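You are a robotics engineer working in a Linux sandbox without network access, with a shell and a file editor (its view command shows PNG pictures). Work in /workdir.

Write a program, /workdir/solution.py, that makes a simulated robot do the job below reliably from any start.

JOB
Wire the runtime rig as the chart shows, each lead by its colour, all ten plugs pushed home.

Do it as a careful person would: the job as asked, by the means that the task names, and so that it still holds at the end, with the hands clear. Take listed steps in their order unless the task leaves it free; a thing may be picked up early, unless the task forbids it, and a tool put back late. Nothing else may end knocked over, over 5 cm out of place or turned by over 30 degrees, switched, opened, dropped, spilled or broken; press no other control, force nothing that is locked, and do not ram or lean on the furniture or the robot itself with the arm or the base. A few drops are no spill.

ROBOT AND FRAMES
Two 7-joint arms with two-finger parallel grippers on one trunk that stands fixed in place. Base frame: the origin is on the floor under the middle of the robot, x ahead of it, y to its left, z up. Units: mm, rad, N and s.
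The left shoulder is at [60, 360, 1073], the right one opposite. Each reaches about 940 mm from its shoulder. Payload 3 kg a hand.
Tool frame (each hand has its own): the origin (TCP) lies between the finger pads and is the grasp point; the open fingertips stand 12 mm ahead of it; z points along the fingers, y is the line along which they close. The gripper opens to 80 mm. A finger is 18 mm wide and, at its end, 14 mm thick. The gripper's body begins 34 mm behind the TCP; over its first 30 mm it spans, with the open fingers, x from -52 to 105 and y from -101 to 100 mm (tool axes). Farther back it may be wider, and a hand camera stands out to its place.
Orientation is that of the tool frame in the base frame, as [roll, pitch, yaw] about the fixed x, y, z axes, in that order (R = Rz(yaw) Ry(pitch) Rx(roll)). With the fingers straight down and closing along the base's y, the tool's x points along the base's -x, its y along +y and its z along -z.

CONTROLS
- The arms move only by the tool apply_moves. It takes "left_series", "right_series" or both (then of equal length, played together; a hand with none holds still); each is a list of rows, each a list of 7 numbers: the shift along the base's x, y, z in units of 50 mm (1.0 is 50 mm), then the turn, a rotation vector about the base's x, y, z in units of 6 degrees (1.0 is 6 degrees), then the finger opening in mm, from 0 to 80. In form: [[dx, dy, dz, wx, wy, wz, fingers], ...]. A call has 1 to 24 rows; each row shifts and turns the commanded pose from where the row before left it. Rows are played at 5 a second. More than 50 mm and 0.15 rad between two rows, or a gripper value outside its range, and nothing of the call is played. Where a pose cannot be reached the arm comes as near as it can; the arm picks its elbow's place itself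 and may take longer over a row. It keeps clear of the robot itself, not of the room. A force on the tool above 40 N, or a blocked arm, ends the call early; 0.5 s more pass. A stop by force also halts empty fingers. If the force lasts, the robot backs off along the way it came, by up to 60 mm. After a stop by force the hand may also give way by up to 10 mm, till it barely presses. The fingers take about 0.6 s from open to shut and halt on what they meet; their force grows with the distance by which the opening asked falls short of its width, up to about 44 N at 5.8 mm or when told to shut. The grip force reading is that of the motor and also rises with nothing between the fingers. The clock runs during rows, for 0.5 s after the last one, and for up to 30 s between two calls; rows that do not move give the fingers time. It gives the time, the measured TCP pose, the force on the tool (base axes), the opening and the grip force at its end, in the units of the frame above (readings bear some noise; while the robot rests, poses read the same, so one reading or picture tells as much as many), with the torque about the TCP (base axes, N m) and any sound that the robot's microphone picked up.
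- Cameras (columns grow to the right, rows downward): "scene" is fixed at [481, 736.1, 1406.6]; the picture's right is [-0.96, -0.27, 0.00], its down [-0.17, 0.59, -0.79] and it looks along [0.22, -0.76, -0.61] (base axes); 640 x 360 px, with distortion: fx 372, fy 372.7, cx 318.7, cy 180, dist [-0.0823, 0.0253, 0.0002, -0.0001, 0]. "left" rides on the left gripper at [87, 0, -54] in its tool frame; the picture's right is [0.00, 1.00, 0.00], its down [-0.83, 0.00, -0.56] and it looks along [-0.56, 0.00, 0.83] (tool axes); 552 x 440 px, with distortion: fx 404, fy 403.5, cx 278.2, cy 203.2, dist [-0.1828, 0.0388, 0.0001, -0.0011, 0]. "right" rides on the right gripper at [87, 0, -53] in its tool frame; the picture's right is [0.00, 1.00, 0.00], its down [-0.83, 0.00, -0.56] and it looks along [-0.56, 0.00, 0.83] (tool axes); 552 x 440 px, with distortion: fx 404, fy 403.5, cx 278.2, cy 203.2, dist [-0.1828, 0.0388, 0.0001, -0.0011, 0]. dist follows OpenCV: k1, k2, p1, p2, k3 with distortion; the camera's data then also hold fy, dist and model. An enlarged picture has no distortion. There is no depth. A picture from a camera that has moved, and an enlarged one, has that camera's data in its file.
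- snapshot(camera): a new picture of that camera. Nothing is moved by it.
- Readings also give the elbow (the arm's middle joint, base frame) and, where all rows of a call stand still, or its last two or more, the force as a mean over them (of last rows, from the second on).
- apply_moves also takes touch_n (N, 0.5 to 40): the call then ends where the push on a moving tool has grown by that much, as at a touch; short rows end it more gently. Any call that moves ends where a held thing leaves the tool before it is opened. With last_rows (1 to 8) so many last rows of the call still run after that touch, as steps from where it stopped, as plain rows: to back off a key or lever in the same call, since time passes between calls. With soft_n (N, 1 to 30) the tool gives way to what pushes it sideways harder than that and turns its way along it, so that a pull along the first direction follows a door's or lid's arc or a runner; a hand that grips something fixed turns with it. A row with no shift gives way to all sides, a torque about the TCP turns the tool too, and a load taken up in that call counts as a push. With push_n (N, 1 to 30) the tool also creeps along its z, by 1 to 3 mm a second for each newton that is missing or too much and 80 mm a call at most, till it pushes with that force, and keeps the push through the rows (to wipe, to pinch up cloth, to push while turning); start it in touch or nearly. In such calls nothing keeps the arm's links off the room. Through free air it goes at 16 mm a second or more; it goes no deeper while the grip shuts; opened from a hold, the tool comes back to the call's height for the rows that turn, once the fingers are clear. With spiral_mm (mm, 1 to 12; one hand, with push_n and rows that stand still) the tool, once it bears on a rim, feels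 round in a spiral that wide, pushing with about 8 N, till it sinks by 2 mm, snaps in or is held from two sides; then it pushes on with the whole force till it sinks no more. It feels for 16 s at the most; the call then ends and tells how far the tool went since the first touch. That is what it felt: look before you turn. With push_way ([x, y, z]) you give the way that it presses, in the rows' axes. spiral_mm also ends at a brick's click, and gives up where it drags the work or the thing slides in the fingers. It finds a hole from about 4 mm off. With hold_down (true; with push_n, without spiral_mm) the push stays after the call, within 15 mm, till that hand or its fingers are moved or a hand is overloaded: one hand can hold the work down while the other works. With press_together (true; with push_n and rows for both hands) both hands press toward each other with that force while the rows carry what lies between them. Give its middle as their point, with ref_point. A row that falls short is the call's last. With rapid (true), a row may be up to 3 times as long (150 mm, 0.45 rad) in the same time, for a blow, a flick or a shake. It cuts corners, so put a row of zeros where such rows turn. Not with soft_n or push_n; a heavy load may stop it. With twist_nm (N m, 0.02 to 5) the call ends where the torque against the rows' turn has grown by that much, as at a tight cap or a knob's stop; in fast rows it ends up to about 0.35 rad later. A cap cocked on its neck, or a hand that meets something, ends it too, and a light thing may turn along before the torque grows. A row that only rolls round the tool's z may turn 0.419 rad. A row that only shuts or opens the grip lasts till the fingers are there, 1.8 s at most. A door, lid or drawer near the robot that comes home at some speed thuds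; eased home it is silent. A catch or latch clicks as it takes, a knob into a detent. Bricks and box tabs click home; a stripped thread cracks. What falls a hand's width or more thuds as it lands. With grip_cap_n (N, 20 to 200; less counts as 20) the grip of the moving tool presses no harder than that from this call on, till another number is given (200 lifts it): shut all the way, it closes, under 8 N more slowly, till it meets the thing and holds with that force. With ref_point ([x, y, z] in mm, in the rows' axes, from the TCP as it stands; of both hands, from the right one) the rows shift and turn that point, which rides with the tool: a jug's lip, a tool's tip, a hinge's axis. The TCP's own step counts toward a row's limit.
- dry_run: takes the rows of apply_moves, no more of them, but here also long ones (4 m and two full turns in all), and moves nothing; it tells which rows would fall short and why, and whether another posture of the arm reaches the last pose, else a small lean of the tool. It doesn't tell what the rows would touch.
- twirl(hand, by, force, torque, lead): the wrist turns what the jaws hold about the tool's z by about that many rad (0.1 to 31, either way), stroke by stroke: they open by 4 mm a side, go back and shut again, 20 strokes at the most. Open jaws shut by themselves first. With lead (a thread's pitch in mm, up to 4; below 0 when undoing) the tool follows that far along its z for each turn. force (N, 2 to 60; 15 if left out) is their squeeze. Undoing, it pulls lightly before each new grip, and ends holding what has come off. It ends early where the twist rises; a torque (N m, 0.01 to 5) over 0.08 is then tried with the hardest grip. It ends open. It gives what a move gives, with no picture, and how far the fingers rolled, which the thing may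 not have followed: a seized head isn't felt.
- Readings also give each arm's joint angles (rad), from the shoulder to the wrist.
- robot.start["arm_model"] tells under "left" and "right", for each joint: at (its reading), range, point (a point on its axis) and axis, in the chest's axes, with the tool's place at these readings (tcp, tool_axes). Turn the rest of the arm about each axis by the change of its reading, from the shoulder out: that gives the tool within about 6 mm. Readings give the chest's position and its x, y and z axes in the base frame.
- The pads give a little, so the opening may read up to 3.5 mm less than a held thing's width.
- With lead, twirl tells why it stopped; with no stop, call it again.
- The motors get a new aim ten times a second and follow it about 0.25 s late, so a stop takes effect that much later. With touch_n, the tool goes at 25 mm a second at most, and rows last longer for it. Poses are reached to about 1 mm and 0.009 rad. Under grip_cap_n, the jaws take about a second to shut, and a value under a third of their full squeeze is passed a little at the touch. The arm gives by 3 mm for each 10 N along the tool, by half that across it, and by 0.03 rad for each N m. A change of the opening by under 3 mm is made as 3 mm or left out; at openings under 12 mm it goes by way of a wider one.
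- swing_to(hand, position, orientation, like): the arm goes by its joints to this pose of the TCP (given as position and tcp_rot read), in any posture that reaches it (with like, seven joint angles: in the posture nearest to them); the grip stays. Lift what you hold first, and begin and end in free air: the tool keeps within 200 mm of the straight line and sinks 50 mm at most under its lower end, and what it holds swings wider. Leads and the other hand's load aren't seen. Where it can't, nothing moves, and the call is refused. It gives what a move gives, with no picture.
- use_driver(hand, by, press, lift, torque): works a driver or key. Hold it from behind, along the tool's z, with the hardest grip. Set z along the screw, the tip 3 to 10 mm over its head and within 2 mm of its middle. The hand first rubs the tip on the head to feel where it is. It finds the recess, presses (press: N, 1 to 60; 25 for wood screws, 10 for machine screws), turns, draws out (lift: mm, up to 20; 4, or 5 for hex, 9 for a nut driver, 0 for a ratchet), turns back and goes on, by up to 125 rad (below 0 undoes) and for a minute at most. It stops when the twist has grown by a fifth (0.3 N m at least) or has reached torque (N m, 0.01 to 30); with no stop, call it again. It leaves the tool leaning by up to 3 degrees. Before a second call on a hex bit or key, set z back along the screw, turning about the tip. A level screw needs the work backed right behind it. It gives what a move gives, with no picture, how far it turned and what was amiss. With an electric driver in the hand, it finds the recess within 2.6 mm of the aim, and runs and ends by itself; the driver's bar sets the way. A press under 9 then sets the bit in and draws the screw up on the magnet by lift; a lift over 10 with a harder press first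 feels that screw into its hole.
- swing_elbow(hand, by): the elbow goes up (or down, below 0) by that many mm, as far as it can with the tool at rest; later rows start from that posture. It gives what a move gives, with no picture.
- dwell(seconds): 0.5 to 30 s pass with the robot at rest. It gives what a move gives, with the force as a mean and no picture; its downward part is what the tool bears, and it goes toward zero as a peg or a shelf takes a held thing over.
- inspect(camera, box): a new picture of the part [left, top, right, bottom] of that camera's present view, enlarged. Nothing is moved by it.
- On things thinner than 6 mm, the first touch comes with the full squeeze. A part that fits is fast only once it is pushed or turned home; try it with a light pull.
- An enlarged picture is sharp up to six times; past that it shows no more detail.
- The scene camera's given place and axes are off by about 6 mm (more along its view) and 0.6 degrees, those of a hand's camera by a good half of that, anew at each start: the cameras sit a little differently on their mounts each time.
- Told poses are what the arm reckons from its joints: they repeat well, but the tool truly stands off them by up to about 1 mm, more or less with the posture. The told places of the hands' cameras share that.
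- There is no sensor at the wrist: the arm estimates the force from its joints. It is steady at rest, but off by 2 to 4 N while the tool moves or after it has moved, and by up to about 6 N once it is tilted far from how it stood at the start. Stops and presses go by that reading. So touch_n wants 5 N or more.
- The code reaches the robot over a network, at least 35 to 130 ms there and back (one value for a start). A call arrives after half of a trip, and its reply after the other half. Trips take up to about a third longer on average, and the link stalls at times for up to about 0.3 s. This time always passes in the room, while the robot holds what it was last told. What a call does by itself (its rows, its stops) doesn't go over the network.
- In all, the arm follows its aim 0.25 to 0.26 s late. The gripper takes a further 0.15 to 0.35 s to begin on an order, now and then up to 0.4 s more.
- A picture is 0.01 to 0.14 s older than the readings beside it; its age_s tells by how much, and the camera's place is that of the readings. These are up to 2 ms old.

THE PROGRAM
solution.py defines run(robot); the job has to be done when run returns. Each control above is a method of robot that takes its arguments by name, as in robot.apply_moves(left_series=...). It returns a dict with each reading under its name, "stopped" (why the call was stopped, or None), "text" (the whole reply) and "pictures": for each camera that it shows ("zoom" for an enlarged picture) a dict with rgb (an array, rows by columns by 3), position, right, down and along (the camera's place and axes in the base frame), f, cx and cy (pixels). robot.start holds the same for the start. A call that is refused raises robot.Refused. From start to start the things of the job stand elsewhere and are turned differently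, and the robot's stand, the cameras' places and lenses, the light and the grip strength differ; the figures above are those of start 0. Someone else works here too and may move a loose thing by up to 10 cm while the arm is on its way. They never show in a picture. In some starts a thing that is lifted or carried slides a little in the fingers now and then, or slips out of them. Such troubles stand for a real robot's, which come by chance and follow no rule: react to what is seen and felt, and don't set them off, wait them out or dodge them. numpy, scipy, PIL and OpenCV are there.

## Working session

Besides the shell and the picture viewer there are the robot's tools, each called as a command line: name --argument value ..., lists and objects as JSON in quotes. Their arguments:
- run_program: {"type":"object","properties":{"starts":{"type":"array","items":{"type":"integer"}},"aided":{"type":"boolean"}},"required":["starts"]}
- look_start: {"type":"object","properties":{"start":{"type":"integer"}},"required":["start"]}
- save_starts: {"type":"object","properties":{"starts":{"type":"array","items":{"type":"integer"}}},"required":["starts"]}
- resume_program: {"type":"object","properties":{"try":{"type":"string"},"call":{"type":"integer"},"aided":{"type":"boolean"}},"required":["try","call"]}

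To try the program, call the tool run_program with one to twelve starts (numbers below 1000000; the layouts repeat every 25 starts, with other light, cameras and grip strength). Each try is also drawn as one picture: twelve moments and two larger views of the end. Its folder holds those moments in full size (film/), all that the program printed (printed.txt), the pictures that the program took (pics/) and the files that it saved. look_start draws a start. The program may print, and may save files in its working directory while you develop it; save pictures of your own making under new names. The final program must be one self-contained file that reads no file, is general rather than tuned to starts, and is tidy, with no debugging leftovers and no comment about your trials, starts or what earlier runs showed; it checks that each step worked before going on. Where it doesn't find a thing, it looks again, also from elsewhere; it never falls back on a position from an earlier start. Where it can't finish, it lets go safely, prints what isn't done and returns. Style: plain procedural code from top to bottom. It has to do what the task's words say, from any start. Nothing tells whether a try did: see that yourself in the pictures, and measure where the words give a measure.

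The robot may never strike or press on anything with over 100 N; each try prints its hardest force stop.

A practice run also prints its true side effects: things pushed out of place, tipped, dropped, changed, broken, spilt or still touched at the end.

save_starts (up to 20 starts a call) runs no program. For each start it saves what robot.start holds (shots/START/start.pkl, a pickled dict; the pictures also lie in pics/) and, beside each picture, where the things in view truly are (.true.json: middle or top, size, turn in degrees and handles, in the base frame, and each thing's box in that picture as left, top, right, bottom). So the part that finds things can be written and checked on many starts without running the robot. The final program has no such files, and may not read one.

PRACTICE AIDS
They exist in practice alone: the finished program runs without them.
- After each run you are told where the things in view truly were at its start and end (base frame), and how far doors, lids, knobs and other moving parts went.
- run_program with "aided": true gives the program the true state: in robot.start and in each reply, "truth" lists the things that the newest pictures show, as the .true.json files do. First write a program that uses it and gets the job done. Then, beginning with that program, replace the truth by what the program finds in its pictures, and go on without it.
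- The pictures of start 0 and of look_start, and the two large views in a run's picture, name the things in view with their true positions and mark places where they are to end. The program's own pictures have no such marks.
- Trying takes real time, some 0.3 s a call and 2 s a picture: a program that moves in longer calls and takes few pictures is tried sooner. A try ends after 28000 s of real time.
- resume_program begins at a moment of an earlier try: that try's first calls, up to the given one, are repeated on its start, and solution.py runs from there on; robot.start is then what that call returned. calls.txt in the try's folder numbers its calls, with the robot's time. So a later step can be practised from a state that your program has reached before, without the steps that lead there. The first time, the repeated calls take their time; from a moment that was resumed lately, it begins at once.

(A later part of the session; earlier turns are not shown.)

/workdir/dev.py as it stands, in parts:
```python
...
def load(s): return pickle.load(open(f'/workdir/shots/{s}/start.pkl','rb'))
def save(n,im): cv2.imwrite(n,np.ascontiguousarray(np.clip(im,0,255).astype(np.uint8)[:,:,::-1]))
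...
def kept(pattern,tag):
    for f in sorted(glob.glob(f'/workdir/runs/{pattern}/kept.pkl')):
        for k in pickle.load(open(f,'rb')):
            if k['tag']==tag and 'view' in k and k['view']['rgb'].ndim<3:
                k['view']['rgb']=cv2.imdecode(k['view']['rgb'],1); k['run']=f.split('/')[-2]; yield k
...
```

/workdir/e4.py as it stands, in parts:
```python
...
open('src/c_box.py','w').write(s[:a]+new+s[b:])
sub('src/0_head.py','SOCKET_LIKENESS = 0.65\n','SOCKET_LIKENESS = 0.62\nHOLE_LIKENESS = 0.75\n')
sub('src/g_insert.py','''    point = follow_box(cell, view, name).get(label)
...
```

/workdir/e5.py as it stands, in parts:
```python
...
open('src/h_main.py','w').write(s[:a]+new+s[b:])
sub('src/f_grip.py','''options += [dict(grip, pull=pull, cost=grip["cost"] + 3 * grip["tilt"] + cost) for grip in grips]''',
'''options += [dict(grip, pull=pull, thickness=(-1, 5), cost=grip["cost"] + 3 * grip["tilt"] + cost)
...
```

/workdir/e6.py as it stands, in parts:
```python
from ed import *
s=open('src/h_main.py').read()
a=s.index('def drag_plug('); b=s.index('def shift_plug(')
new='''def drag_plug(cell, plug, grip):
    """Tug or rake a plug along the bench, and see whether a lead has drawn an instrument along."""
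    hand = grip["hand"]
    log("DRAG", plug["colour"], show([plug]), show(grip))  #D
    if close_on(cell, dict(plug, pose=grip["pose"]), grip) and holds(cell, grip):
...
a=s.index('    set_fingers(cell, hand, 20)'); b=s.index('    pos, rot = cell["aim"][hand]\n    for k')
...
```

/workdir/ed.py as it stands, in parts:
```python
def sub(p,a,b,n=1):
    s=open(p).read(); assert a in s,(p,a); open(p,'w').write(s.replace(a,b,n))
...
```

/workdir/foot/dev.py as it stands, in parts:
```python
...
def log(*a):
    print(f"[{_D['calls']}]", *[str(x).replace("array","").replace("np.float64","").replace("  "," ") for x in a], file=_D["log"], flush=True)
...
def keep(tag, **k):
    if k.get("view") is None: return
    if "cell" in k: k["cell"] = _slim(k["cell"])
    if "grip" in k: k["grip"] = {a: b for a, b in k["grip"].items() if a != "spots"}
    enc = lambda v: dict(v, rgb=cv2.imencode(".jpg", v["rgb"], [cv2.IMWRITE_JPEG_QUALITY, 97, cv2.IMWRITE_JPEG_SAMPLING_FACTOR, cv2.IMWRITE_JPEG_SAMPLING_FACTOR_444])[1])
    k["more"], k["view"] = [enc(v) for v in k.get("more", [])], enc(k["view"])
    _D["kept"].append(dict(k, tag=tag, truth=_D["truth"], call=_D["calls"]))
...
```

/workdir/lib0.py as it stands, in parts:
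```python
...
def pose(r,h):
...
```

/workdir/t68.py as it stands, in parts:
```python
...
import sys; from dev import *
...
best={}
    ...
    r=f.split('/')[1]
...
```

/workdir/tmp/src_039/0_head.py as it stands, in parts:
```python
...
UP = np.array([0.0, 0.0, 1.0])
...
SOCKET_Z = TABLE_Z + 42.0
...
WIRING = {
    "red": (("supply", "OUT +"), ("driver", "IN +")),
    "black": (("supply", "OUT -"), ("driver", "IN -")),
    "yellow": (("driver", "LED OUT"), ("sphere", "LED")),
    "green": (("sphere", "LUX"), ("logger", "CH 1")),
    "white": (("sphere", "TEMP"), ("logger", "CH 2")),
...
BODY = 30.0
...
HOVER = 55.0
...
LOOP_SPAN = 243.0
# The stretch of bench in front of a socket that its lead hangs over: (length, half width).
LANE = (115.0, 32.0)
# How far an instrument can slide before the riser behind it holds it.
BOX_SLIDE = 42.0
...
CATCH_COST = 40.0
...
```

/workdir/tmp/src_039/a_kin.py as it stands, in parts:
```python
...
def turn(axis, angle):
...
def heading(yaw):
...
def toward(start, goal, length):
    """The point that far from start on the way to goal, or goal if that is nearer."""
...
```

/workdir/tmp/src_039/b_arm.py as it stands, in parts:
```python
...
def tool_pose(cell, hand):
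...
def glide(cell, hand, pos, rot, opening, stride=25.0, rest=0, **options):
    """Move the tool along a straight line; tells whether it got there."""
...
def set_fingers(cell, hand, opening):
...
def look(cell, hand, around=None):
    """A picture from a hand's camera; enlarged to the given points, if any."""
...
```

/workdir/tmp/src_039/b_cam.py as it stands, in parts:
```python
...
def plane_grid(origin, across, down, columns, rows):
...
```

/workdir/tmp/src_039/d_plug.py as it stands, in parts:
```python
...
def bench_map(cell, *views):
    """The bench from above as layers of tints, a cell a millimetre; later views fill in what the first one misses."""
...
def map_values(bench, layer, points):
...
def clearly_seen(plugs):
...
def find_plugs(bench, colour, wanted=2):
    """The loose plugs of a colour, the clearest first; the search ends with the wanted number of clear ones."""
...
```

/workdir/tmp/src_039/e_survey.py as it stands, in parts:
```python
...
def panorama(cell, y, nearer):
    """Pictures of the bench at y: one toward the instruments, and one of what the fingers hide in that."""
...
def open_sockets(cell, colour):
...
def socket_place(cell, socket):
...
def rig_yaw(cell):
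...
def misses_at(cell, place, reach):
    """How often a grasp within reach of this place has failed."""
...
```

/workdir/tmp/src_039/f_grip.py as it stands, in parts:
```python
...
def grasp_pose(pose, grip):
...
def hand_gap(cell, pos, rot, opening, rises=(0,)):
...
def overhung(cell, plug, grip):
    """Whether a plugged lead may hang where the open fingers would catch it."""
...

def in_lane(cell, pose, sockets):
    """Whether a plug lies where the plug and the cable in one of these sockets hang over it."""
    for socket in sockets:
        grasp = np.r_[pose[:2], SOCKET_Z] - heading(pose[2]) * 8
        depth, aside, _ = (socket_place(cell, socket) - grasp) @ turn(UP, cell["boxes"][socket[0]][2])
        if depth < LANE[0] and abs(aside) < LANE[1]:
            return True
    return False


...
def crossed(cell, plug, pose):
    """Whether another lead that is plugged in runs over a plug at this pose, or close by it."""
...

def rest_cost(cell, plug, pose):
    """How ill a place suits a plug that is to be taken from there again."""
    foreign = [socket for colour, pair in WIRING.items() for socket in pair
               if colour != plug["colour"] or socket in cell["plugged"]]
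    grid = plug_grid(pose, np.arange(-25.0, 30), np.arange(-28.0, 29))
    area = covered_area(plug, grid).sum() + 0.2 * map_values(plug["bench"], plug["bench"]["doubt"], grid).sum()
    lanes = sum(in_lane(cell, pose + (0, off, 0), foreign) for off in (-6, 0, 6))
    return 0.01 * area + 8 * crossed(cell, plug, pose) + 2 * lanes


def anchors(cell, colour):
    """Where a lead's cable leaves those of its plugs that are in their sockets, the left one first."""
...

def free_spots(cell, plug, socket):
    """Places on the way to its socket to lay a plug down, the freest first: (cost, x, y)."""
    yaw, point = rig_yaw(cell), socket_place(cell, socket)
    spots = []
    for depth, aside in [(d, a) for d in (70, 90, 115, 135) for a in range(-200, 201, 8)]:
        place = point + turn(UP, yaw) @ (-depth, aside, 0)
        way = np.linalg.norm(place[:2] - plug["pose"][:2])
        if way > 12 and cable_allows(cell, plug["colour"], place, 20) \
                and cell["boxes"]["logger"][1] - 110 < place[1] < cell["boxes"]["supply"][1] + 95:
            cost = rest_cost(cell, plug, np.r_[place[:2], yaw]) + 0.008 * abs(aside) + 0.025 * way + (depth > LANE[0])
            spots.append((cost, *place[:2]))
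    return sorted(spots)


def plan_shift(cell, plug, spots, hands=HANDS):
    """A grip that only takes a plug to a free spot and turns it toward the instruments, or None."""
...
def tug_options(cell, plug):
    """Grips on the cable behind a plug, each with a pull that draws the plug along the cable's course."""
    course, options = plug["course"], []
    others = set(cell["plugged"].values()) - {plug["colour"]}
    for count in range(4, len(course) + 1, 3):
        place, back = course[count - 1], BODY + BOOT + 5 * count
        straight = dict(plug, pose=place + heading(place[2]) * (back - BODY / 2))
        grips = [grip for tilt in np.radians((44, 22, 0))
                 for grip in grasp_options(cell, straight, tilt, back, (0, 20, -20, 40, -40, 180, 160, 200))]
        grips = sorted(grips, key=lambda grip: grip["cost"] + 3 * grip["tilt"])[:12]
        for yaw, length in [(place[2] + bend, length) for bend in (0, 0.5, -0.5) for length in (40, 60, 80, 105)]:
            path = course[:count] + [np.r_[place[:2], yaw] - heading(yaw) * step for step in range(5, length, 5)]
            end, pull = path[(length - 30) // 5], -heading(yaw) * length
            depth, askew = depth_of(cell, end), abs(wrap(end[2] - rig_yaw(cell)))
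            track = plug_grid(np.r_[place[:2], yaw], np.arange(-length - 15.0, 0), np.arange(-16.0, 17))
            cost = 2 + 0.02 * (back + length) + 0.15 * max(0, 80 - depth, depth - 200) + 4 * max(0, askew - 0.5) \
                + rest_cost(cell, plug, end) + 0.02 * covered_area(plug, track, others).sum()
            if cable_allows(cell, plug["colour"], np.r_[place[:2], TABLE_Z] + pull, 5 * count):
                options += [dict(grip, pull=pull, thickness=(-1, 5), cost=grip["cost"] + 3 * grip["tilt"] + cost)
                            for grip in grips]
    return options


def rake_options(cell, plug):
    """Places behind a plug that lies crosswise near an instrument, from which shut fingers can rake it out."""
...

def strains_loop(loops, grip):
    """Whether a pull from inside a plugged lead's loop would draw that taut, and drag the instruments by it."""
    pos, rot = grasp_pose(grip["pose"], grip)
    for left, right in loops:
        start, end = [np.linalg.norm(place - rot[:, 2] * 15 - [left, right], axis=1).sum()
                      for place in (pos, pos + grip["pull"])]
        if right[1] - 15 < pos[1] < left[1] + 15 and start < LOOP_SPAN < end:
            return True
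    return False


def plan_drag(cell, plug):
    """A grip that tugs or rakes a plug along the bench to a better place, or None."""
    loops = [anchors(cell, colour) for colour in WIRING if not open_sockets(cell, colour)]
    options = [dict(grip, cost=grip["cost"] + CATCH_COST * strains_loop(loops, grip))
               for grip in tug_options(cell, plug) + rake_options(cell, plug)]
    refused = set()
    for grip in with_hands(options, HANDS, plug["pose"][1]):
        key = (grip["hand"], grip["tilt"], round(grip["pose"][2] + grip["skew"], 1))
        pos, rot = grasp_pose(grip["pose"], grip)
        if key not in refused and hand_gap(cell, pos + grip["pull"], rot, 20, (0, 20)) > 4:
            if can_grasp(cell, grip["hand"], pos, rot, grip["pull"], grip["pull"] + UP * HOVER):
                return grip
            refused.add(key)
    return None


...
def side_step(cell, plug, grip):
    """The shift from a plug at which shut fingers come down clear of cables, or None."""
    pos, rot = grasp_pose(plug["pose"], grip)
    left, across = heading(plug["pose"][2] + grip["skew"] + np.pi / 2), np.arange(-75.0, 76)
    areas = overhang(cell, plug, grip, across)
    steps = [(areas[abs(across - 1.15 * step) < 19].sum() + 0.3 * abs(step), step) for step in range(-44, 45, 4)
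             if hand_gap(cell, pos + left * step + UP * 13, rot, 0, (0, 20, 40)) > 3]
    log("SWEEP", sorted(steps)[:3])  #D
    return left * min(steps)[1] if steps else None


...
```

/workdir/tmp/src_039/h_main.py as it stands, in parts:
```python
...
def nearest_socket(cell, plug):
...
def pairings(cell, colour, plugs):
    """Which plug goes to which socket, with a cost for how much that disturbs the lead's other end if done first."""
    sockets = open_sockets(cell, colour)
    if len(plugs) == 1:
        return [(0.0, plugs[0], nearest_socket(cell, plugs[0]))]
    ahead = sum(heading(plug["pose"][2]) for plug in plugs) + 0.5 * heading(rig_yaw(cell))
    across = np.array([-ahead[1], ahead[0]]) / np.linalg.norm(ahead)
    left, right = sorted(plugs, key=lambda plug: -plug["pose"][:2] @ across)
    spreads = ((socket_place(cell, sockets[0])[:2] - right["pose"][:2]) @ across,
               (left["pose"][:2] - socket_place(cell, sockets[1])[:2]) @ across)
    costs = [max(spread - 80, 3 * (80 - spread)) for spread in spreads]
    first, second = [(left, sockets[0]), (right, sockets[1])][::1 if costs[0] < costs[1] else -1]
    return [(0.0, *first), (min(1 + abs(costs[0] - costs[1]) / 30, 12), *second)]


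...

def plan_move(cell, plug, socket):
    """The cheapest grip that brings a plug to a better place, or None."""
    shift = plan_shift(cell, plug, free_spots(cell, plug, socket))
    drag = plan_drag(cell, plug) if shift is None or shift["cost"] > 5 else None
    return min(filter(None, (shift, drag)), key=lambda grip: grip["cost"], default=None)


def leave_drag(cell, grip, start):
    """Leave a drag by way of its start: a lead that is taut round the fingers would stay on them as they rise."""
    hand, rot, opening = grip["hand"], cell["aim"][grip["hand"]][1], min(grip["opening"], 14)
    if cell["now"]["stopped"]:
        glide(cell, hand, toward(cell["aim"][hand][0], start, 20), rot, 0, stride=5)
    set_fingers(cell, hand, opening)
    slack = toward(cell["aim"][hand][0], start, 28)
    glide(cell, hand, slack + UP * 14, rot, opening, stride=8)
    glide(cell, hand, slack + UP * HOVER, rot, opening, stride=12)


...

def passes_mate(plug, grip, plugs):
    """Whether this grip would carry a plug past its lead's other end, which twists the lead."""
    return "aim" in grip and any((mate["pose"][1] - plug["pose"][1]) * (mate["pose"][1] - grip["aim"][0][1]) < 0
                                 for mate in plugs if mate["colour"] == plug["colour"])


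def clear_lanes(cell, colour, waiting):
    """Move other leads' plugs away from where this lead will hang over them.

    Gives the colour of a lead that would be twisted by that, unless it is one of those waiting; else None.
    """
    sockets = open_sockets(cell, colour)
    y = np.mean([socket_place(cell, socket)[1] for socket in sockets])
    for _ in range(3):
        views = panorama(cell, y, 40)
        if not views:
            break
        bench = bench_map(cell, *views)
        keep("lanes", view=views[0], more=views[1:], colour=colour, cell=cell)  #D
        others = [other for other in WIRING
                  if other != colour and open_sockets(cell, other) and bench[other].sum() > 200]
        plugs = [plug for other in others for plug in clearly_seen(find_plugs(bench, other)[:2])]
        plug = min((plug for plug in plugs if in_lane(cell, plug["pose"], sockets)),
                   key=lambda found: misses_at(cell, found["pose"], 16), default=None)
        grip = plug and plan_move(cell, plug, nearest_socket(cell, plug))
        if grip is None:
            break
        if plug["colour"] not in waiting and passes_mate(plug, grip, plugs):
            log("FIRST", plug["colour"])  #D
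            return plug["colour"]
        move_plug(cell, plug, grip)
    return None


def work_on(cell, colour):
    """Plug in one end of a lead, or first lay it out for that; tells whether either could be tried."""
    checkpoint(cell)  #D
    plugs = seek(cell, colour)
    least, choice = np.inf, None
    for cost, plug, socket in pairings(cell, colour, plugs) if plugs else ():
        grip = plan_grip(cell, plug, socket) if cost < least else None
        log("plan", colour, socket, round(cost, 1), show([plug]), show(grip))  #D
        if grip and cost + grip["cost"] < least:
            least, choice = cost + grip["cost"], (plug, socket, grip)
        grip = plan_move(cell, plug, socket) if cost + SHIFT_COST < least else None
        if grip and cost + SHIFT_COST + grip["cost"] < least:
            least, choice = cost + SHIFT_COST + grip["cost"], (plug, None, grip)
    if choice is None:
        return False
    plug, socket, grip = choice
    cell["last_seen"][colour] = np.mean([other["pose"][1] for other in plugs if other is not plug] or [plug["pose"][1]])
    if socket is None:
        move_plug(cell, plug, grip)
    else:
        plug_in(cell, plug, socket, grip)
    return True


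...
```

View /workdir/tmp/a.png

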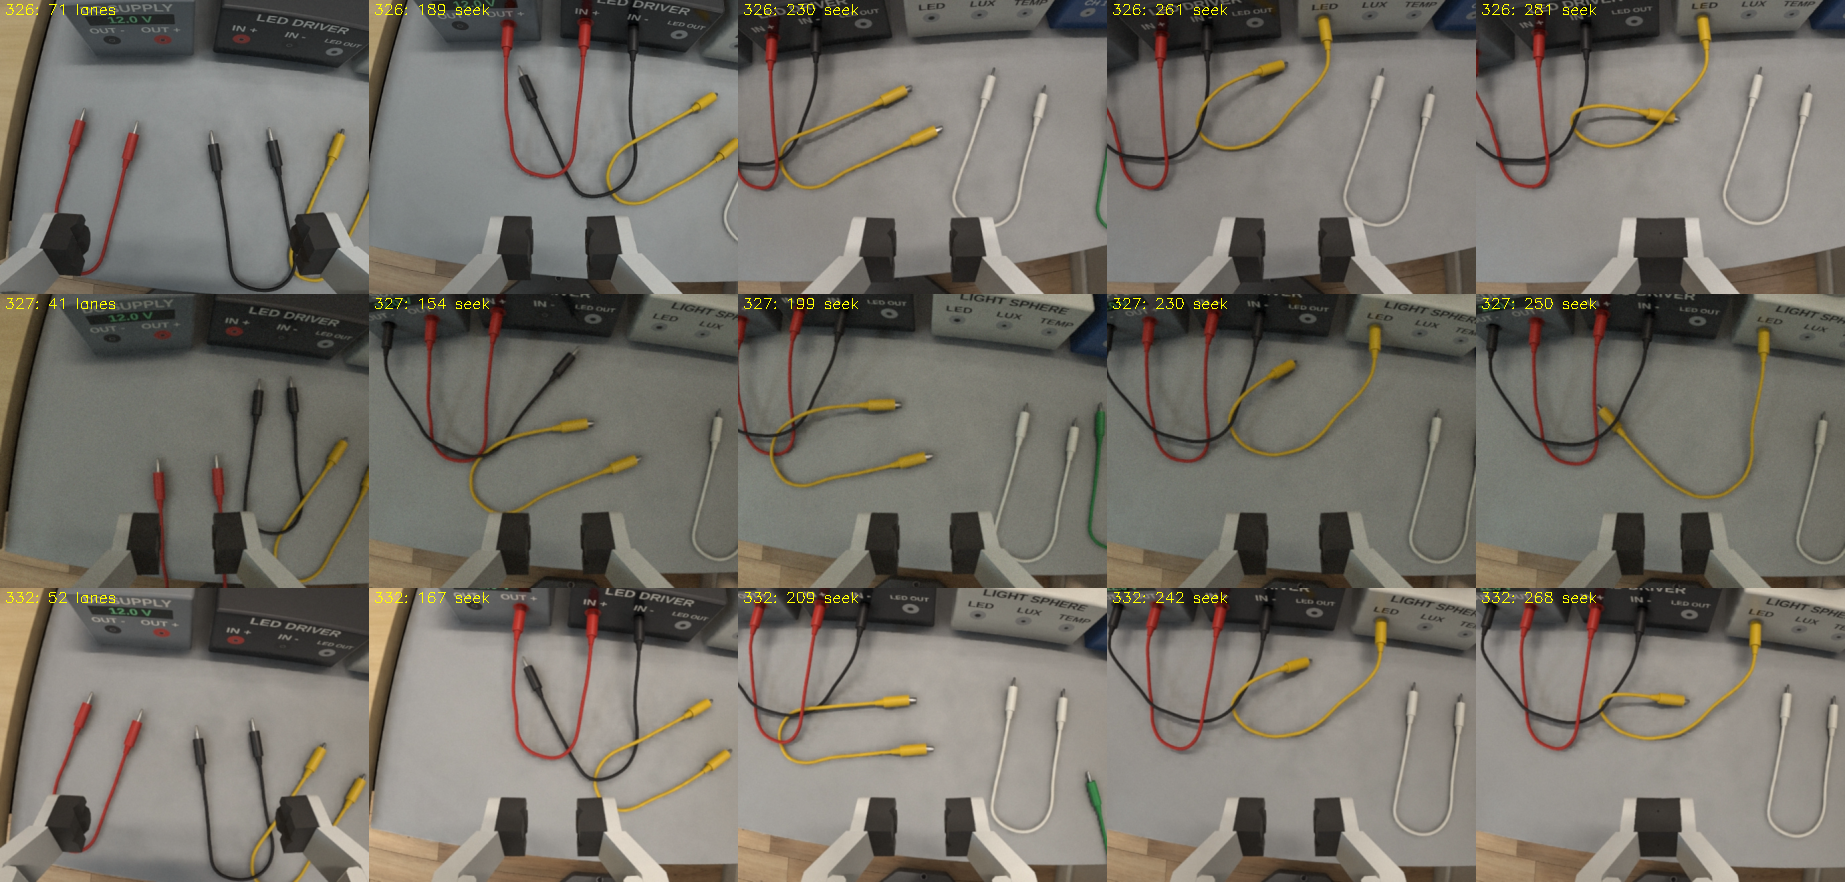

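```bash
cd /workdir && cat foot/dev.py | head -70; grep -E "seek green|PLUGGED|plan green" runs/039_start331/log.txt | sed -n 7,14p | cut -c1-330
```

```text
# ---- development aids
import pickle as _pk, copy as _cp, os as _os
np.set_printoptions(precision=1, suppress=True, linewidth=250)
_D = dict(truth=[], kept=[], log=open("log.txt", "w"), calls=0, cells={}, trace=[])
def log(*a):
    print(f"[{_D['calls']}]", *[str(x).replace("array","").replace("np.float64","").replace("  "," ") for x in a], file=_D["log"], flush=True)
def show(x):
    if isinstance(x, list): return [np.r_[p["pose"] * [1, 1, 57.3], 100 * p["likeness"]].round(1).tolist() for p in x]
    return x and {k: v if isinstance(v, (str, tuple)) and k != "aim" else v[0].round().tolist() if k == "aim" else v[:2].round().tolist() if k == "pull" else round(float(v), 2) for k, v in x.items() if k not in ("pose", "thickness", "spots")}
def _slim(cell): return _cp.deepcopy({k: [{a: b for a, b in m.items() if a != "spots"} for m in v] if k == "misses" else v for k, v in cell.items() if k not in ("robot", "now")})
def keep(tag, **k):
    if k.get("view") is None: return
    if "cell" in k: k["cell"] = _slim(k["cell"])
    if "grip" in k: k["grip"] = {a: b for a, b in k["grip"].items() if a != "spots"}
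    enc = lambda v: dict(v, rgb=cv2.imencode(".jpg", v["rgb"], [cv2.IMWRITE_JPEG_QUALITY, 97, cv2.IMWRITE_JPEG_SAMPLING_FACTOR, cv2.IMWRITE_JPEG_SAMPLING_FACTOR_444])[1])
    k["more"], k["view"] = [enc(v) for v in k.get("more", [])], enc(k["view"])
    _D["kept"].append(dict(k, tag=tag, truth=_D["truth"], call=_D["calls"]))
def checkpoint(cell): _D["cells"][_D["calls"]] = _slim(cell); log("-- checkpoint")
def restore(cell):
    if RESUME is None: return cell
    cells = _pk.load(open(f"/workdir/runs/{RESUME[0]}/cells.pkl", "rb")); _D["calls"] = RESUME[1]
    old = cells[RESUME[1]]
    return dict(cell, **dict(old, misses=[m for m in old["misses"] if isinstance(m, dict)]))
def true_plugs(colour, raw=False):
    T = [t for t in _D["truth"] if t["name"] == colour + " plug"]
    if raw:
        return [np.r_[t["centre"], (t["yaw"] + 270) % 360 - 180, t["tilt"]] for t in T]
    return [np.r_[np.array(t["centre"]) + heading(np.radians(t["yaw"] + 90)) * (6 - PLUGS[colour][2] / 2), (t["yaw"] + 270) % 360 - 180, t["tilt"] - 90].round().astype(int).tolist() for t in T]
def true_box(name):
    return [np.r_[(np.array(t["centre"]) - heading(np.radians(t["yaw"] + 90)) * t["size"][1] / 2)[:2], t["yaw"] + 90] for t in _D["truth"]
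            if t["name"] == dict(supply="bench supply", driver="driver box", sphere="light sphere", logger="runtime logger")[name]]
class _Spy:
    def __init__(s, r): s._r = r; s.start = r.start; s.Refused = r.Refused
    def __getattr__(s, n):
        def f(**k):
            r = getattr(s._r, n)(**k)
            _D["calls"] += 1
            _D["trace"].append(dict(call=_D["calls"], name=n, stopped=r.get("stopped"), **{k: r.get(k) for k in r if k.startswith(("left_", "right_")) or k == "time"}))
            if r.get("pictures"): _D["truth"] = r.get("truth") or []
            if r.get("stopped") and "touch_n" not in k and "spiral_mm" not in k: log("!! STOP", n, r["stopped"][:120])
            for l in r["text"].split("\n"):
                if l.startswith("heard") and l != "heard: snap": log("!!", l)
            return r
        return f
_run = run
def run(robot):
    try:
        _run(_Spy(robot))
    finally:
        _pk.dump(_D["kept"], open("kept.pkl", "wb")); _pk.dump(_D["cells"], open("cells.pkl", "wb")); _pk.dump(_D["trace"], open("trace.pkl", "wb"))
RESUME = None
[350] PLUGGED white ('logger', 'CH 2') 448.6
[408] PLUGGED white ('sphere', 'TEMP') 521.8
[416] seek green -268 [[651.1, -238.5, 25.9, 83.5], [677.9, -298.3, 24.4, 77.9]] true []
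[416] plan green ('logger', 'CH 1') 0.0 [[677.9, -298.3, 24.4, 77.9]] {'tilt': 0.66, 'back': 26.0, 'skew': -0.17, 'opening': 20.84, 'cost': 48.27, 'roll': 0.0, 'hand': 'right'}
[416] plan green ('sphere', 'LUX') 1.5 [[651.1, -238.5, 25.9, 83.5]] {'tilt': 0.66, 'back': 20.0, 'skew': 0.0, 'opening': 17.5, 'cost': 47.49, 'roll': 0.0, 'hand': 'right'}
[437] seek green -239 [[639.3, -296.1, 25.6, 90.5], [650.3, -238.6, 23.9, 83.8]] true []
[437] plan green ('sphere', 'LUX') 0.0 [[650.3, -238.6, 23.9, 83.8]] {'tilt': 0.66, 'back': 20.0, 'skew': 0.0, 'opening': 17.5, 'cost': 47.54, 'roll': 0.0, 'hand': 'right'}
[437] plan green ('logger', 'CH 1') 1.0 [[639.3, -296.1, 25.6, 90.5]] {'tilt': 0.56, 'back': 23.0, 'skew': -0.17, 'opening': 26.84, 'cost': 3.13, 'roll': 0.0, 'hand': 'right'}
```

```bash
cd /workdir && cat > t69.py <<'EOF'
# data: (both plugs, first plug's socket) -> mate's pose afterwards
import re,ast; from dev import *
rows=[]
for f in sorted(glob.glob('runs/0[23]*/log.txt')):
    r=f.split('/')[1]
    if r[:3] not in ('024','027','028','030','031','032','036','039'): continue
    cells=pickle.load(open(f.replace('log.txt','cells.pkl'),'rb')); cell=cells[max(cells)]
    L=open(f).read().split('\n'); two={}; pend={}; plan={}
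    for l in L:
        m=re.match(r'\[(\d+)\] seek (\w+) \S+ (\[.*\]) true',l)
        if m:
            c,P=m[2],ast.literal_eval(m[3])
            if c in pend:
                if P: rows.append(dict(pend[c],after=np.array(P[0][:3]),run=r,colour=c,call=int(m[1])))
                del pend[c]
            two[c]=P if len(P)==2 else None
        m=re.match(r"\[(\d+)\] plan (\w+) (\(.*?\)) (\S+) (\[\[.*?\]\])",l)
        if m: plan[m[2],ast.literal_eval(m[3])]=ast.literal_eval(m[5])[0]
        m=re.match(r"\[(\d+)\] PLUGGED (\w+) (\(.*?\))",l)
        if m and two.get(m[2]):
            c,s=m[2],ast.literal_eval(m[3]); a=plan[c,s]; b=[p for p in two[c] if p!=a]
            if len(b)==1: pend[c]=dict(first=np.array(a[:3]),mate=np.array(b[0][:3]),goal=socket_place(cell,s),side=WIRING[c].index(s))
            two[c]=None
pickle.dump(rows,open('tmp/mates.pkl','wb')); print(len(rows))
# lead frame: x along mean heading, y outward (towards the first plug's side)
X=[];Y=[];keys=[]
for d in rows:
    yaw=np.radians((d['first'][2]+d['mate'][2])/2); sg=1-2*d['side']; R=turn(UP,yaw)[:2,:2]*[1,sg]
    goal=d['goal'][:2]-[15,0]
    u=(goal-d['mate'][:2])@R; f=(d['first'][:2]-d['mate'][:2])@R; v=(d['after'][:2]-d['mate'][:2])@R
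    X.append([*u,*f,-sg*np.degrees(yaw)]); Y.append([*v,sg*((d['after'][2]-d['mate'][2]+180)%360-180)]); keys.append((int(d['run'].split('start')[1])%25,d['colour'],d['side']))
X=np.array(X);Y=np.array(Y); pickle.dump((X,Y,keys),open('tmp/mates2.pkl','wb'))
import PIL.Image,PIL.ImageDraw
im=np.full((760,900,3),255,np.uint8); P=lambda x,y:(int(150+2.4*y),int(620-2.4*x))
seen=set()
for x,y,k in zip(X,Y,keys):
    if k in seen: continue
    seen.add(k); col=dict(red=(200,0,0),black=(0,0,0),yellow=(200,150,0),green=(0,150,0),white=(100,100,255))[k[1]]
    p=P(*x[:2]); q=P(x[0]+y[0]*.4,x[1]+y[1]*.4); cv2.circle(im,p,2,col,-1); cv2.line(im,p,q,col,1)
    cv2.putText(im,f'{y[2]:.0f}',(p[0]+3,p[1]+10),0,.35,col,1)
for y in range(-50,301,50): cv2.putText(im,str(y),P(-50,y),0,.4,(0,0,0))
for x in range(0,251,50): cv2.putText(im,str(x),P(x,-60),0,.4,(0,0,0))
save('tmp/a.png',im)
for name,F in dict(lin=lambda X:np.c_[np.ones(len(X)),X[:,:2]],quad=lambda X:np.c_[np.ones(len(X)),X[:,:2],X[:,:2]**2/100,X[:,0]*X[:,1]/100],full=lambda X:np.c_[np.ones(len(X)),X,X[:,:2]**2/100,X[:,0]*X[:,1]/100]).items():
    A=F(X); c=np.linalg.lstsq(A,Y,rcond=None)[0]; e=abs(A@c-Y); print(name,np.median(e,0),np.percentile(e,90,0)); print(c.T)
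EOF
python3 t69.py
```

```text
437
lin [11.38  9.3   7.28] [42.7  31.61 29.71]
[[ 22.38   0.1   -0.12]
 [-43.09   0.05   0.29]
 [ 22.57  -0.34  -0.26]]
quad [12.06 10.4   8.6 ] [43.51 32.07 24.79]
[[33.28 -0.02 -0.18  0.   -0.    0.07]
 [-3.47 -0.34 -0.21  0.07  0.14  0.18]
 [41.63 -0.45 -0.5  -0.03  0.07  0.12]]
full [8.25 9.89 5.33] [34.55 29.3  19.14]
[[51.12  0.11 -0.5   0.05 -0.22  0.88 -0.    0.09  0.12]
 [-3.26 -0.39 -0.11 -0.4   0.01 -0.3   0.07  0.11  0.17]
 [39.89 -0.36 -0.69 -0.04  0.04  0.55 -0.03  0.12  0.13]]
```

View /workdir/tmp/a.png

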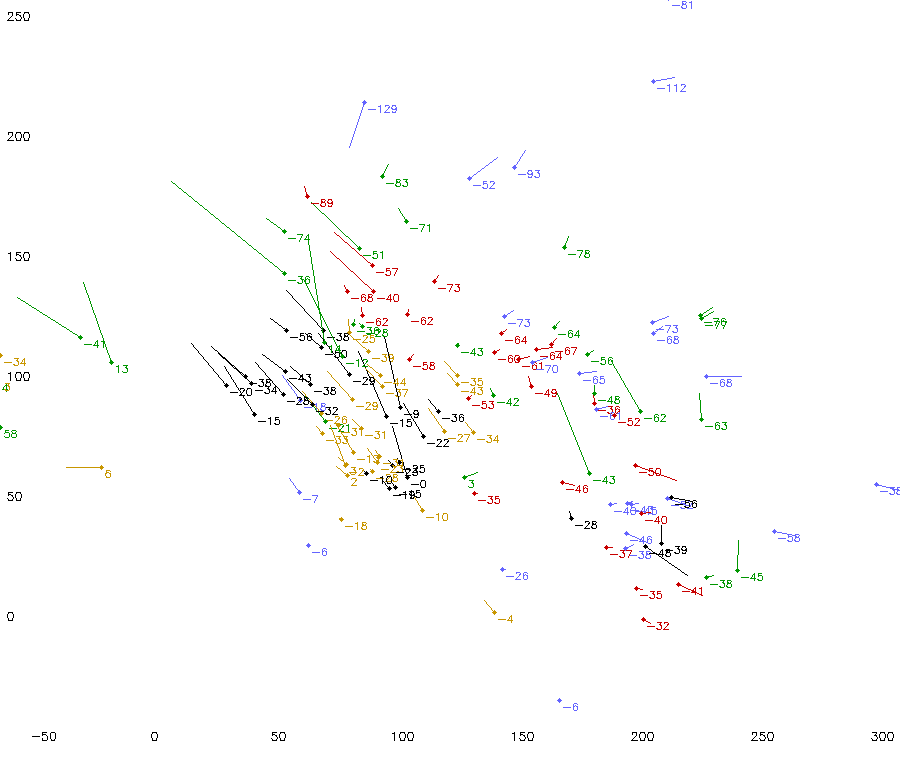

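```bash
cd /workdir && cat > t70.py <<'EOF'
from dev import *
nxt=dict(red='black',black='yellow',yellow='white',white='green')
acc={c:[] for c in nxt}; sp={c:[] for c in nxt}
for f in sorted(glob.glob('runs/03[69]*/kept.pkl')):
    K=pickle.load(open(f,'rb'))
    for c,n in nxt.items():
        k=[k for k in K if k['tag']=='lanes' and k['colour']==n and not open_sockets(k['cell'],c)]
        if not k: continue
        k=k[0]; cell=k['cell']; V=[dict(v,rgb=cv2.imdecode(v['rgb'],1)) for v in [k['view']]+k['more']]
        b=bench_map(cell,*V); A,B=[socket_place(cell,s) for s in WIRING[c]]; mid=(A+B)/2; sp[c].append(np.linalg.norm(A-B))
        g=plane_grid(mid,-heading(rig_yaw(cell)+np.pi/2),-heading(rig_yaw(cell)),np.arange(-150.,150),np.arange(0.,220))
        acc[c].append(map_values(b,b['crisp '+c],g))
ims=[]
for c in nxt:
    m=np.clip(np.mean(acc[c],0)*600,0,255); m=cv2.resize(np.dstack([m]*3).astype(np.uint8),None,fx=1.5,fy=1.5)
    for d in range(0,220,50): cv2.line(m,(0,int(d*1.5)),(450,int(d*1.5)),(80,80,0))
    for a in range(0,300,50): cv2.line(m,(int(a*1.5),0),(int(a*1.5),330),(80,80,0))
    ims.append(m); print(c,len(sp[c]),np.percentile(sp[c],(0,50,100)))
save('tmp/a.png',np.hstack(ims))
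EOF
python3 t70.py
```

```text
red 24 [78.51 82.72 92.22]
black 24 [187.42 192.66 200.38]
yellow 22 [75.03 77.03 81.04]
white 24 [138.54 139.74 145.66]
```

View /workdir/tmp/a.png

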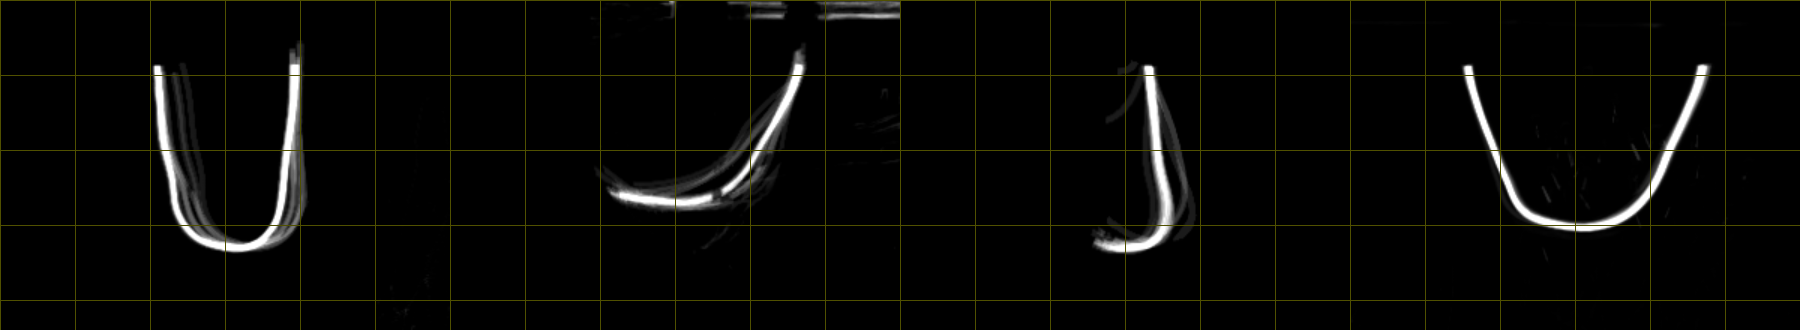

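```bash
cd /workdir
cat > tmp/e.py <<'EOF'
from ed import sub
sub('src/0_head.py','''# The stretch of bench in front of a socket that its lead hangs over: (length, half width).
LANE = (115.0, 32.0)
''','''# How far the middle of a plugged lead lies from the rear end of either plug's body.
LOOP_SIDE = 140.0
# The room that a loose plug needs from a plugged lead: (place ahead of the body's middle, distance).
PLUG_ROOM = ((18.0, 12.0), (-8.0, 28.0), (-27.0, 14.0))
''')
sub('src/f_grip.py','''def in_lane(cell, pose, sockets):
    """Whether a plug lies where the plug and the cable in one of these sockets hang over it."""
    for socket in sockets:
        grasp = np.r_[pose[:2], SOCKET_Z] - heading(pose[2]) * 8
        depth, aside, _ = (socket_place(cell, socket) - grasp) @ turn(UP, cell["boxes"][socket[0]][2])
        if depth < LANE[0] and abs(aside) < LANE[1]:
            return True
    return False
''','''def lane(cell, socket):
    """The course over the bench that a lead takes from this socket to its middle, once both ends are plugged in."""
    pair = next(pair for pair in WIRING.values() if socket in pair)
    middle, out = np.mean([socket_place(cell, end) for end in pair], axis=0), -heading(rig_yaw(cell))
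    side, angles = socket_place(cell, socket) - middle, np.linspace(0, np.pi / 2, 24)[:, None]
    return (middle + side * np.cos(angles) + out * (BODY + np.sqrt(LOOP_SIDE ** 2 - side @ side) * np.sin(angles)))[:, :2]


def intrusion(pose, lanes):
    """By how much a plug at this pose lies too near to one of these lanes."""
    ahead, room = np.array(PLUG_ROOM).T
    points = pose[:2] + ahead[:, None] * heading(pose[2])[:2]
    return max(0.0, np.max(room - np.linalg.norm(points - np.vstack(lanes)[:, None], axis=-1)))


def foreign_lanes(cell, colour):
    """The lanes of the other leads, and that of this lead's plugged end."""
    return [lane(cell, socket) for pair in WIRING.values() for socket in pair if socket not in open_sockets(cell, colour)]
''')
sub('src/f_grip.py','''def rest_cost(cell, plug, pose):
    """How ill a place suits a plug that is to be taken from there again."""
    foreign = [socket for colour, pair in WIRING.items() for socket in pair
               if colour != plug["colour"] or socket in cell["plugged"]]
''','''def rest_cost(cell, plug, pose, lanes):
    """How ill a place suits a plug that is to be taken from there again."""
''')
sub('src/f_grip.py','''    lanes = sum(in_lane(cell, pose + (0, off, 0), foreign) for off in (-6, 0, 6))
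    return 0.01 * area + 8 * crossed(cell, plug, pose) + 2 * lanes
''','''    near = sum(intrusion(pose + (0, off, 0), lanes) > 0 for off in (-6, 0, 6))
    return 0.01 * area + 8 * crossed(cell, plug, pose) + 2 * near + 0.1 * intrusion(pose, lanes)
''')
sub('src/f_grip.py','''def free_spots(cell, plug, socket):
    """Places on the way to its socket to lay a plug down, the freest first: (cost, x, y)."""
    yaw, point = rig_yaw(cell), socket_place(cell, socket)
''','''def free_spots(cell, plug, socket, mates):
    """Places to lay a plug down, the best first: (cost, x, y).

    A lead's last plug is best off in front of its socket. Before that, a short way that parts the two plugs
    disturbs the other one least.
    """
    yaw, point, lanes = rig_yaw(cell), socket_place(cell, socket), foreign_lanes(cell, plug["colour"])
''')
sub('src/f_grip.py','''            cost = rest_cost(cell, plug, np.r_[place[:2], yaw]) + 0.008 * abs(aside) + 0.025 * way + (depth > LANE[0])
''','''            cost = rest_cost(cell, plug, np.r_[place[:2], yaw], lanes) + 0.008 * abs(aside) + 0.5 * (depth > 120)
            cost += 0.015 * abs(aside) + 0.005 * way if anchors(cell, plug["colour"]) else 0.025 * way
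            cost += sum(0.08 * max(0, 80 - abs(place[1] - mate["pose"][1])) for mate in mates)
''')
sub('src/f_grip.py','''    course, options = plug["course"], []
''','''    course, lanes, options = plug["course"], foreign_lanes(cell, plug["colour"]), []
''')
sub('src/f_grip.py','+ rest_cost(cell, plug, end) + 0.02','+ rest_cost(cell, plug, end, lanes) + 0.02')
sub('src/f_grip.py','''def strains_loop(loops, grip):
    """Whether a pull from inside a plugged lead's loop would draw that taut, and drag the instruments by it."""
    pos, rot = grasp_pose(grip["pose"], grip)
    for left, right in loops:
        start, end = [np.linalg.norm(place - rot[:, 2] * 15 - [left, right], axis=1).sum()
                      for place in (pos, pos + grip["pull"])]
''','''def closed_loops(cell):
    return [anchors(cell, colour) for colour in WIRING if not open_sockets(cell, colour)]


def strains_loop(loops, pos, rot, shift):
    """Whether fingers that move from inside a plugged lead's loop would draw that taut, and drag the instruments."""
    for left, right in loops:
        start, end = [np.linalg.norm(place - rot[:, 2] * 15 - [left, right], axis=1).sum() for place in (pos, pos + shift)]
''')
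sub('src/f_grip.py','''    loops = [anchors(cell, colour) for colour in WIRING if not open_sockets(cell, colour)]
    options = [dict(grip, cost=grip["cost"] + CATCH_COST * strains_loop(loops, grip))
               for grip in tug_options(cell, plug) + rake_options(cell, plug)]
    refused = set()
''','''    options, loops, refused = tug_options(cell, plug) + rake_options(cell, plug), closed_loops(cell), set()
    for grip in options:
        grip["cost"] += CATCH_COST * strains_loop(loops, *grasp_pose(grip["pose"], grip), grip["pull"])
''')
sub('src/f_grip.py','''             if hand_gap(cell, pos + left * step + UP * 13, rot, 0, (0, 20, 40)) > 3]
''','''             if hand_gap(cell, pos + left * step + UP * 13, rot, 0, (0, 20, 40)) > 3
             and not strains_loop(closed_loops(cell), pos + left * step, rot, -left * (step + 12 * np.sign(step)))]
''')
sub('src/f_grip.py','''        near = glide(cell, hand, pos + aside + UP * 13, rot, 2, stride=5, touch_n=14) \\
            and glide(cell, hand, pos + UP * 13, rot, 2, stride=5, touch_n=14)
        set_fingers(cell, hand, opening)
        keep("swept", view=look(cell, hand))  #D
        near = near and not overhung(cell, dict(plug, bench=bench_map(cell, look(cell, hand))), grip)
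''','''        if not all(glide(cell, hand, pos + shift + UP * 13, rot, 2, stride=5, touch_n=14) for shift in (aside, 0)):
            log("sweep stopped", tool_pose(cell, hand)[0] - pos, cell["now"][hand + "_force"])  #D
            glide(cell, hand, pos + aside + UP * 22, rot, 2, stride=8)
            return False
        set_fingers(cell, hand, opening)
        keep("swept", view=look(cell, hand))  #D
        near = not overhung(cell, dict(plug, bench=bench_map(cell, look(cell, hand))), grip)
''')
sub('src/h_main.py','''    """Which plug goes to which socket, with a cost for how much that disturbs the lead's other end if done first."""
''','''    """Which plug goes to which socket, with a cost for doing that first.

    The other plug stays in its place if the lead is spread wide; else the cable pushes it toward the instruments.
    """
''')
sub('src/h_main.py','''    costs = [max(spread - 80, 3 * (80 - spread)) for spread in spreads]
    first, second = [(left, sockets[0]), (right, sockets[1])][::1 if costs[0] < costs[1] else -1]
    return [(0.0, *first), (min(1 + abs(costs[0] - costs[1]) / 30, 12), *second)]
''','''    first, second = [(left, sockets[0]), (right, sockets[1])][::1 if spreads[0] > spreads[1] else -1]
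    return [(0.0, *first), (min(1 + 0.25 * np.ptp(np.minimum(spreads, 130)), 30), *second)]
''')
sub('src/h_main.py','''def plan_move(cell, plug, socket):
    """The cheapest grip that brings a plug to a better place, or None."""
    shift = plan_shift(cell, plug, free_spots(cell, plug, socket))
''','''def mates_of(plug, plugs):
    return [other for other in plugs if other is not plug and other["colour"] == plug["colour"]]


def plan_move(cell, plug, socket, mates):
    """The cheapest grip that brings a plug to a better place, or None."""
    shift = plan_shift(cell, plug, free_spots(cell, plug, socket, mates))
''')
sub('src/h_main.py','''    hand, rot, opening = grip["hand"], cell["aim"][grip["hand"]][1], min(grip["opening"], 14)
    if cell["now"]["stopped"]:
        glide(cell, hand, toward(cell["aim"][hand][0], start, 20), rot, 0, stride=5)
    set_fingers(cell, hand, opening)
    slack = toward(cell["aim"][hand][0], start, 28)
    glide(cell, hand, slack + UP * 14, rot, opening, stride=8)
    glide(cell, hand, slack + UP * HOVER, rot, opening, stride=12)
''','''    hand, rot, opening = grip["hand"], cell["aim"][grip["hand"]][1], min(grip["opening"], 18)
    if cell["now"]["stopped"]:
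        glide(cell, hand, toward(cell["aim"][hand][0], start, 20) + UP * 8, rot, 0, stride=5)
    set_fingers(cell, hand, opening)
    end = cell["aim"][hand][0]
    slack = toward(end, np.r_[start[:2], end[2]], 28)
    for place in (end + UP * 14, slack + UP * 20, slack + UP * HOVER):
        glide(cell, hand, place, rot, opening, stride=10)
''')
sub('src/h_main.py','''def passes_mate(plug, grip, plugs):
    """Whether this grip would carry a plug past its lead's other end, which twists the lead."""
    return "aim" in grip and any((mate["pose"][1] - plug["pose"][1]) * (mate["pose"][1] - grip["aim"][0][1]) < 0
                                 for mate in plugs if mate["colour"] == plug["colour"])
''','''def passes_mate(plug, grip, mates):
    """Whether this grip would carry a plug past its lead's other end, which twists the lead."""
    return "aim" in grip and any((mate["pose"][1] - plug["pose"][1]) * (mate["pose"][1] - grip["aim"][0][1]) < 0
                                 for mate in mates)
''')
sub('src/h_main.py','''    sockets = open_sockets(cell, colour)
    y = np.mean([socket_place(cell, socket)[1] for socket in sockets])
    for _ in range(3):
        views = panorama(cell, y, 40)
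''','''    lanes = [lane(cell, socket) for socket in open_sockets(cell, colour)]
    for _ in range(4):
        views = panorama(cell, np.vstack(lanes)[:, 1].mean(), 40)
''')
sub('src/h_main.py','''        plug = min((plug for plug in plugs if in_lane(cell, plug["pose"], sockets)),
                   key=lambda found: misses_at(cell, found["pose"], 16), default=None)
        grip = plug and plan_move(cell, plug, nearest_socket(cell, plug))
''','''        plug = min((plug for plug in plugs if intrusion(plug["pose"], lanes) > 2),
                   key=lambda found: (misses_at(cell, found["pose"], 16), found["pose"][1]), default=None)
        grip = plug and plan_move(cell, plug, nearest_socket(cell, plug), mates_of(plug, plugs))
''')
sub('src/h_main.py','passes_mate(plug, grip, plugs):','passes_mate(plug, grip, mates_of(plug, plugs)):')
sub('src/h_main.py','plan_move(cell, plug, socket) if','plan_move(cell, plug, socket, mates_of(plug, plugs)) if')
sub('src/h_main.py','''np.mean([other["pose"][1] for other in plugs if other is not plug] or [plug["pose"][1]])''','''(mates_of(plug, plugs) + [plug])[0]["pose"][1]''')
EOF
cat ed.py; PYTHONPATH=. python3 tmp/e.py && grep -n "LANE\|in_lane" src/*.py; grep -n "def toward" -A5 src/*.py
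cat > t71.py <<'EOF'
# offline: what clear_lanes would do first in each layout; t71.py COLOUR
import sys; from dev import *
colour=sys.argv[1]; best={}
for f in sorted(glob.glob('runs/0[2-9]*/kept.pkl')):
    r=f.split('/')[1]
    if r[:3] in ('028','030','032','036','039','027'): best[int(r.split('start')[1])%25]=f
for l in sorted(best):
    if len(sys.argv)>2 and str(l) not in sys.argv[2:]: continue
    k=[k for k in pickle.load(open(best[l],'rb')) if k['tag']=='lanes' and k['colour']==colour][0]
    cell=k['cell']; V=[dict(v,rgb=cv2.imdecode(v['rgb'],1)) for v in [k['view']]+k['more']]; bench=bench_map(cell,*V)
    lanes=[lane(cell,s) for s in open_sockets(cell,colour)]; o=np.mean([socket_place(cell,s) for s in WIRING[colour]],0)
    others=[c for c in WIRING if c!=colour and open_sockets(cell,c) and bench[c].sum()>200]
    plugs=[p for c in others for p in clearly_seen(find_plugs(bench,c)[:2])]
    rel=lambda p:f'({o[0]-p[0]:.0f},{o[1]-p[1]:+.0f})'
    out=[]
    for p in sorted(plugs,key=lambda p:-p['pose'][1]):
        i=intrusion(p['pose'],lanes)
        if abs(p['pose'][1]-o[1])>150: continue
        s=p['colour'][0]+rel(p['pose'])
        if i>2:
            sp=free_spots(cell,p,nearest_socket(cell,p),mates_of(p,plugs)); s+=f' i{i:.0f}->{rel(sp[0][1:])} c{sp[0][0]:.1f}'
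        out.append(s)
    print(l,' | '.join(out),flush=True)
EOF
python3 t71.py white > tmp/w.txt & python3 t71.py red > tmp/r.txt; wait; cat tmp/w.txt tmp/r.txt
```

```text
def sub(p,a,b,n=1):
    s=open(p).read(); assert a in s,(p,a); open(p,'w').write(s.replace(a,b,n))
def between(p,a,b,new):
    s=open(p).read(); i=s.index(a); j=s.index(b,i+1) if b else len(s); open(p,'w').write(s[:i]+new+s[j:])
src/a_kin.py:17:def toward(start, goal, length):
src/a_kin.py-18-    """The point that far from start on the way to goal, or goal if that is nearer."""
src/a_kin.py-19-    return start + (goal - start) * min(1, length / max(np.linalg.norm(goal - start), 1))
src/a_kin.py-20-
src/a_kin.py-21-
src/a_kin.py-22-def grip_axes(yaw, tilt=TILT, roll=0.0):
0 g(178,-4) | g(194,+60)
1 g(112,+44) i23->(90,+14) c0.9 | g(135,+106)
2 g(93,+17) | g(97,+83) i3->(90,+94) c1.2
3 g(133,-7) i19->(70,-24) c2.1 | g(159,+53)
4 g(135,+32) i27->(90,+6) c3.1 | g(163,+91)
5 g(63,+49) i8->(70,+22) c0.8 | g(95,+107)
6 g(139,-5) i25->(69,-24) c2.2 | g(112,+55) i18->(114,+88) c1.4
7 g(191,-12) | g(166,+49)
8 g(147,-11) i24->(70,-27) c2.7 | g(119,+49) i19->(115,+85) c1.5
9 g(178,-27) | g(183,+38)
10 g(71,+1) | g(100,+60) i25->(115,+85) c1.3
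11 g(168,-87) | g(157,-22) i11->(89,-3) c1.9
12 g(117,+6) i4->(90,-19) c1.2 | g(153,+61)
13 g(105,-22) | g(91,+42) i16->(115,+85) c1.8
14 g(82,+45) i10->(70,+21) c1.0 | g(108,+106)
15 g(121,-14) i13->(69,-27) c1.8 | g(131,+51) i14->(114,+85) c1.5
16 g(141,-26) i23->(134,-73) c2.4 | g(143,+40) i12->(114,+87) c1.9
17 g(169,+31) i4->(90,+5) c2.1 | g(138,+89)
18 g(82,+25) | g(82,+91)
19 g(176,+6) i4->(89,-10) c2.4 | g(192,+70)
20 g(112,-7) | g(114,+59) i16->(115,+85) c1.2
21 g(151,+17) i16->(89,-10) c1.9 | g(115,+72) i6->(115,+102) c1.5
22 g(123,+14) i13->(90,-1) c1.1 | g(134,+79)
23 g(164,-99) | g(156,-34) i9->(89,-14) c2.0
24 g(161,-78) | g(177,-14) i2->(89,+15) c2.3
0 b(133,+37) i13->(81,+1) c2.4 | b(126,+101)
1 b(122,+26) i27->(85,+1) c1.9 | b(112,+94)
2 b(53,+55) i10->(64,+77) c0.8
3 b(116,+8) i6->(90,-0) c2.2 | b(126,+73) | y(152,+136)
4 b(89,+7) i3->(70,-3) c3.8 | b(76,+71)
5 b(91,+49) i18->(86,+2) c2.0 | b(104,+113)
6 b(79,+42) i24->(70,-1) c1.9 | b(92,+107)
7 b(124,+14) i18->(90,-1) c1.7 | b(109,+79)
8 b(135,+37) i11->(69,-2) c2.7 | b(119,+102)
9 b(134,+25) i21->(87,+5) c4.0 | b(104,+84)
10 b(104,+28) i22->(69,-1) c1.9 | b(124,+91)
11 b(47,+49) i16->(60,+78) c1.0
12 b(121,+46) i9->(131,+67) c1.5
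13 b(71,+30) i19->(70,-1) c1.5 | b(73,+96) | y(82,+135)
14 b(72,+4) | b(62,+68)
15 b(86,-1) | b(94,+64)
16 b(108,+23) i18->(88,+1) c1.5 | b(112,+89)
17 b(79,-6) | b(86,+60) i5->(84,+80) c0.7 | y(77,+118)
18 b(124,-2) i4->(75,-71) c2.3 | b(108,+62) | y(137,+131)
19 b(55,-3) | b(59,+63) i6->(70,+95) c1.0 | y(80,+136)
20 b(91,+18) i7->(78,-6) c1.7 | b(129,+72)
21 b(112,+4) | b(132,+67)
22 b(76,+27) i12->(69,+2) c1.4 | b(94,+90)
23 b(94,-4) | b(114,+59) | y(121,+145)
24 b(97,+15) i5->(90,-1) c2.2 | b(129,+73) | y(148,+135)
```

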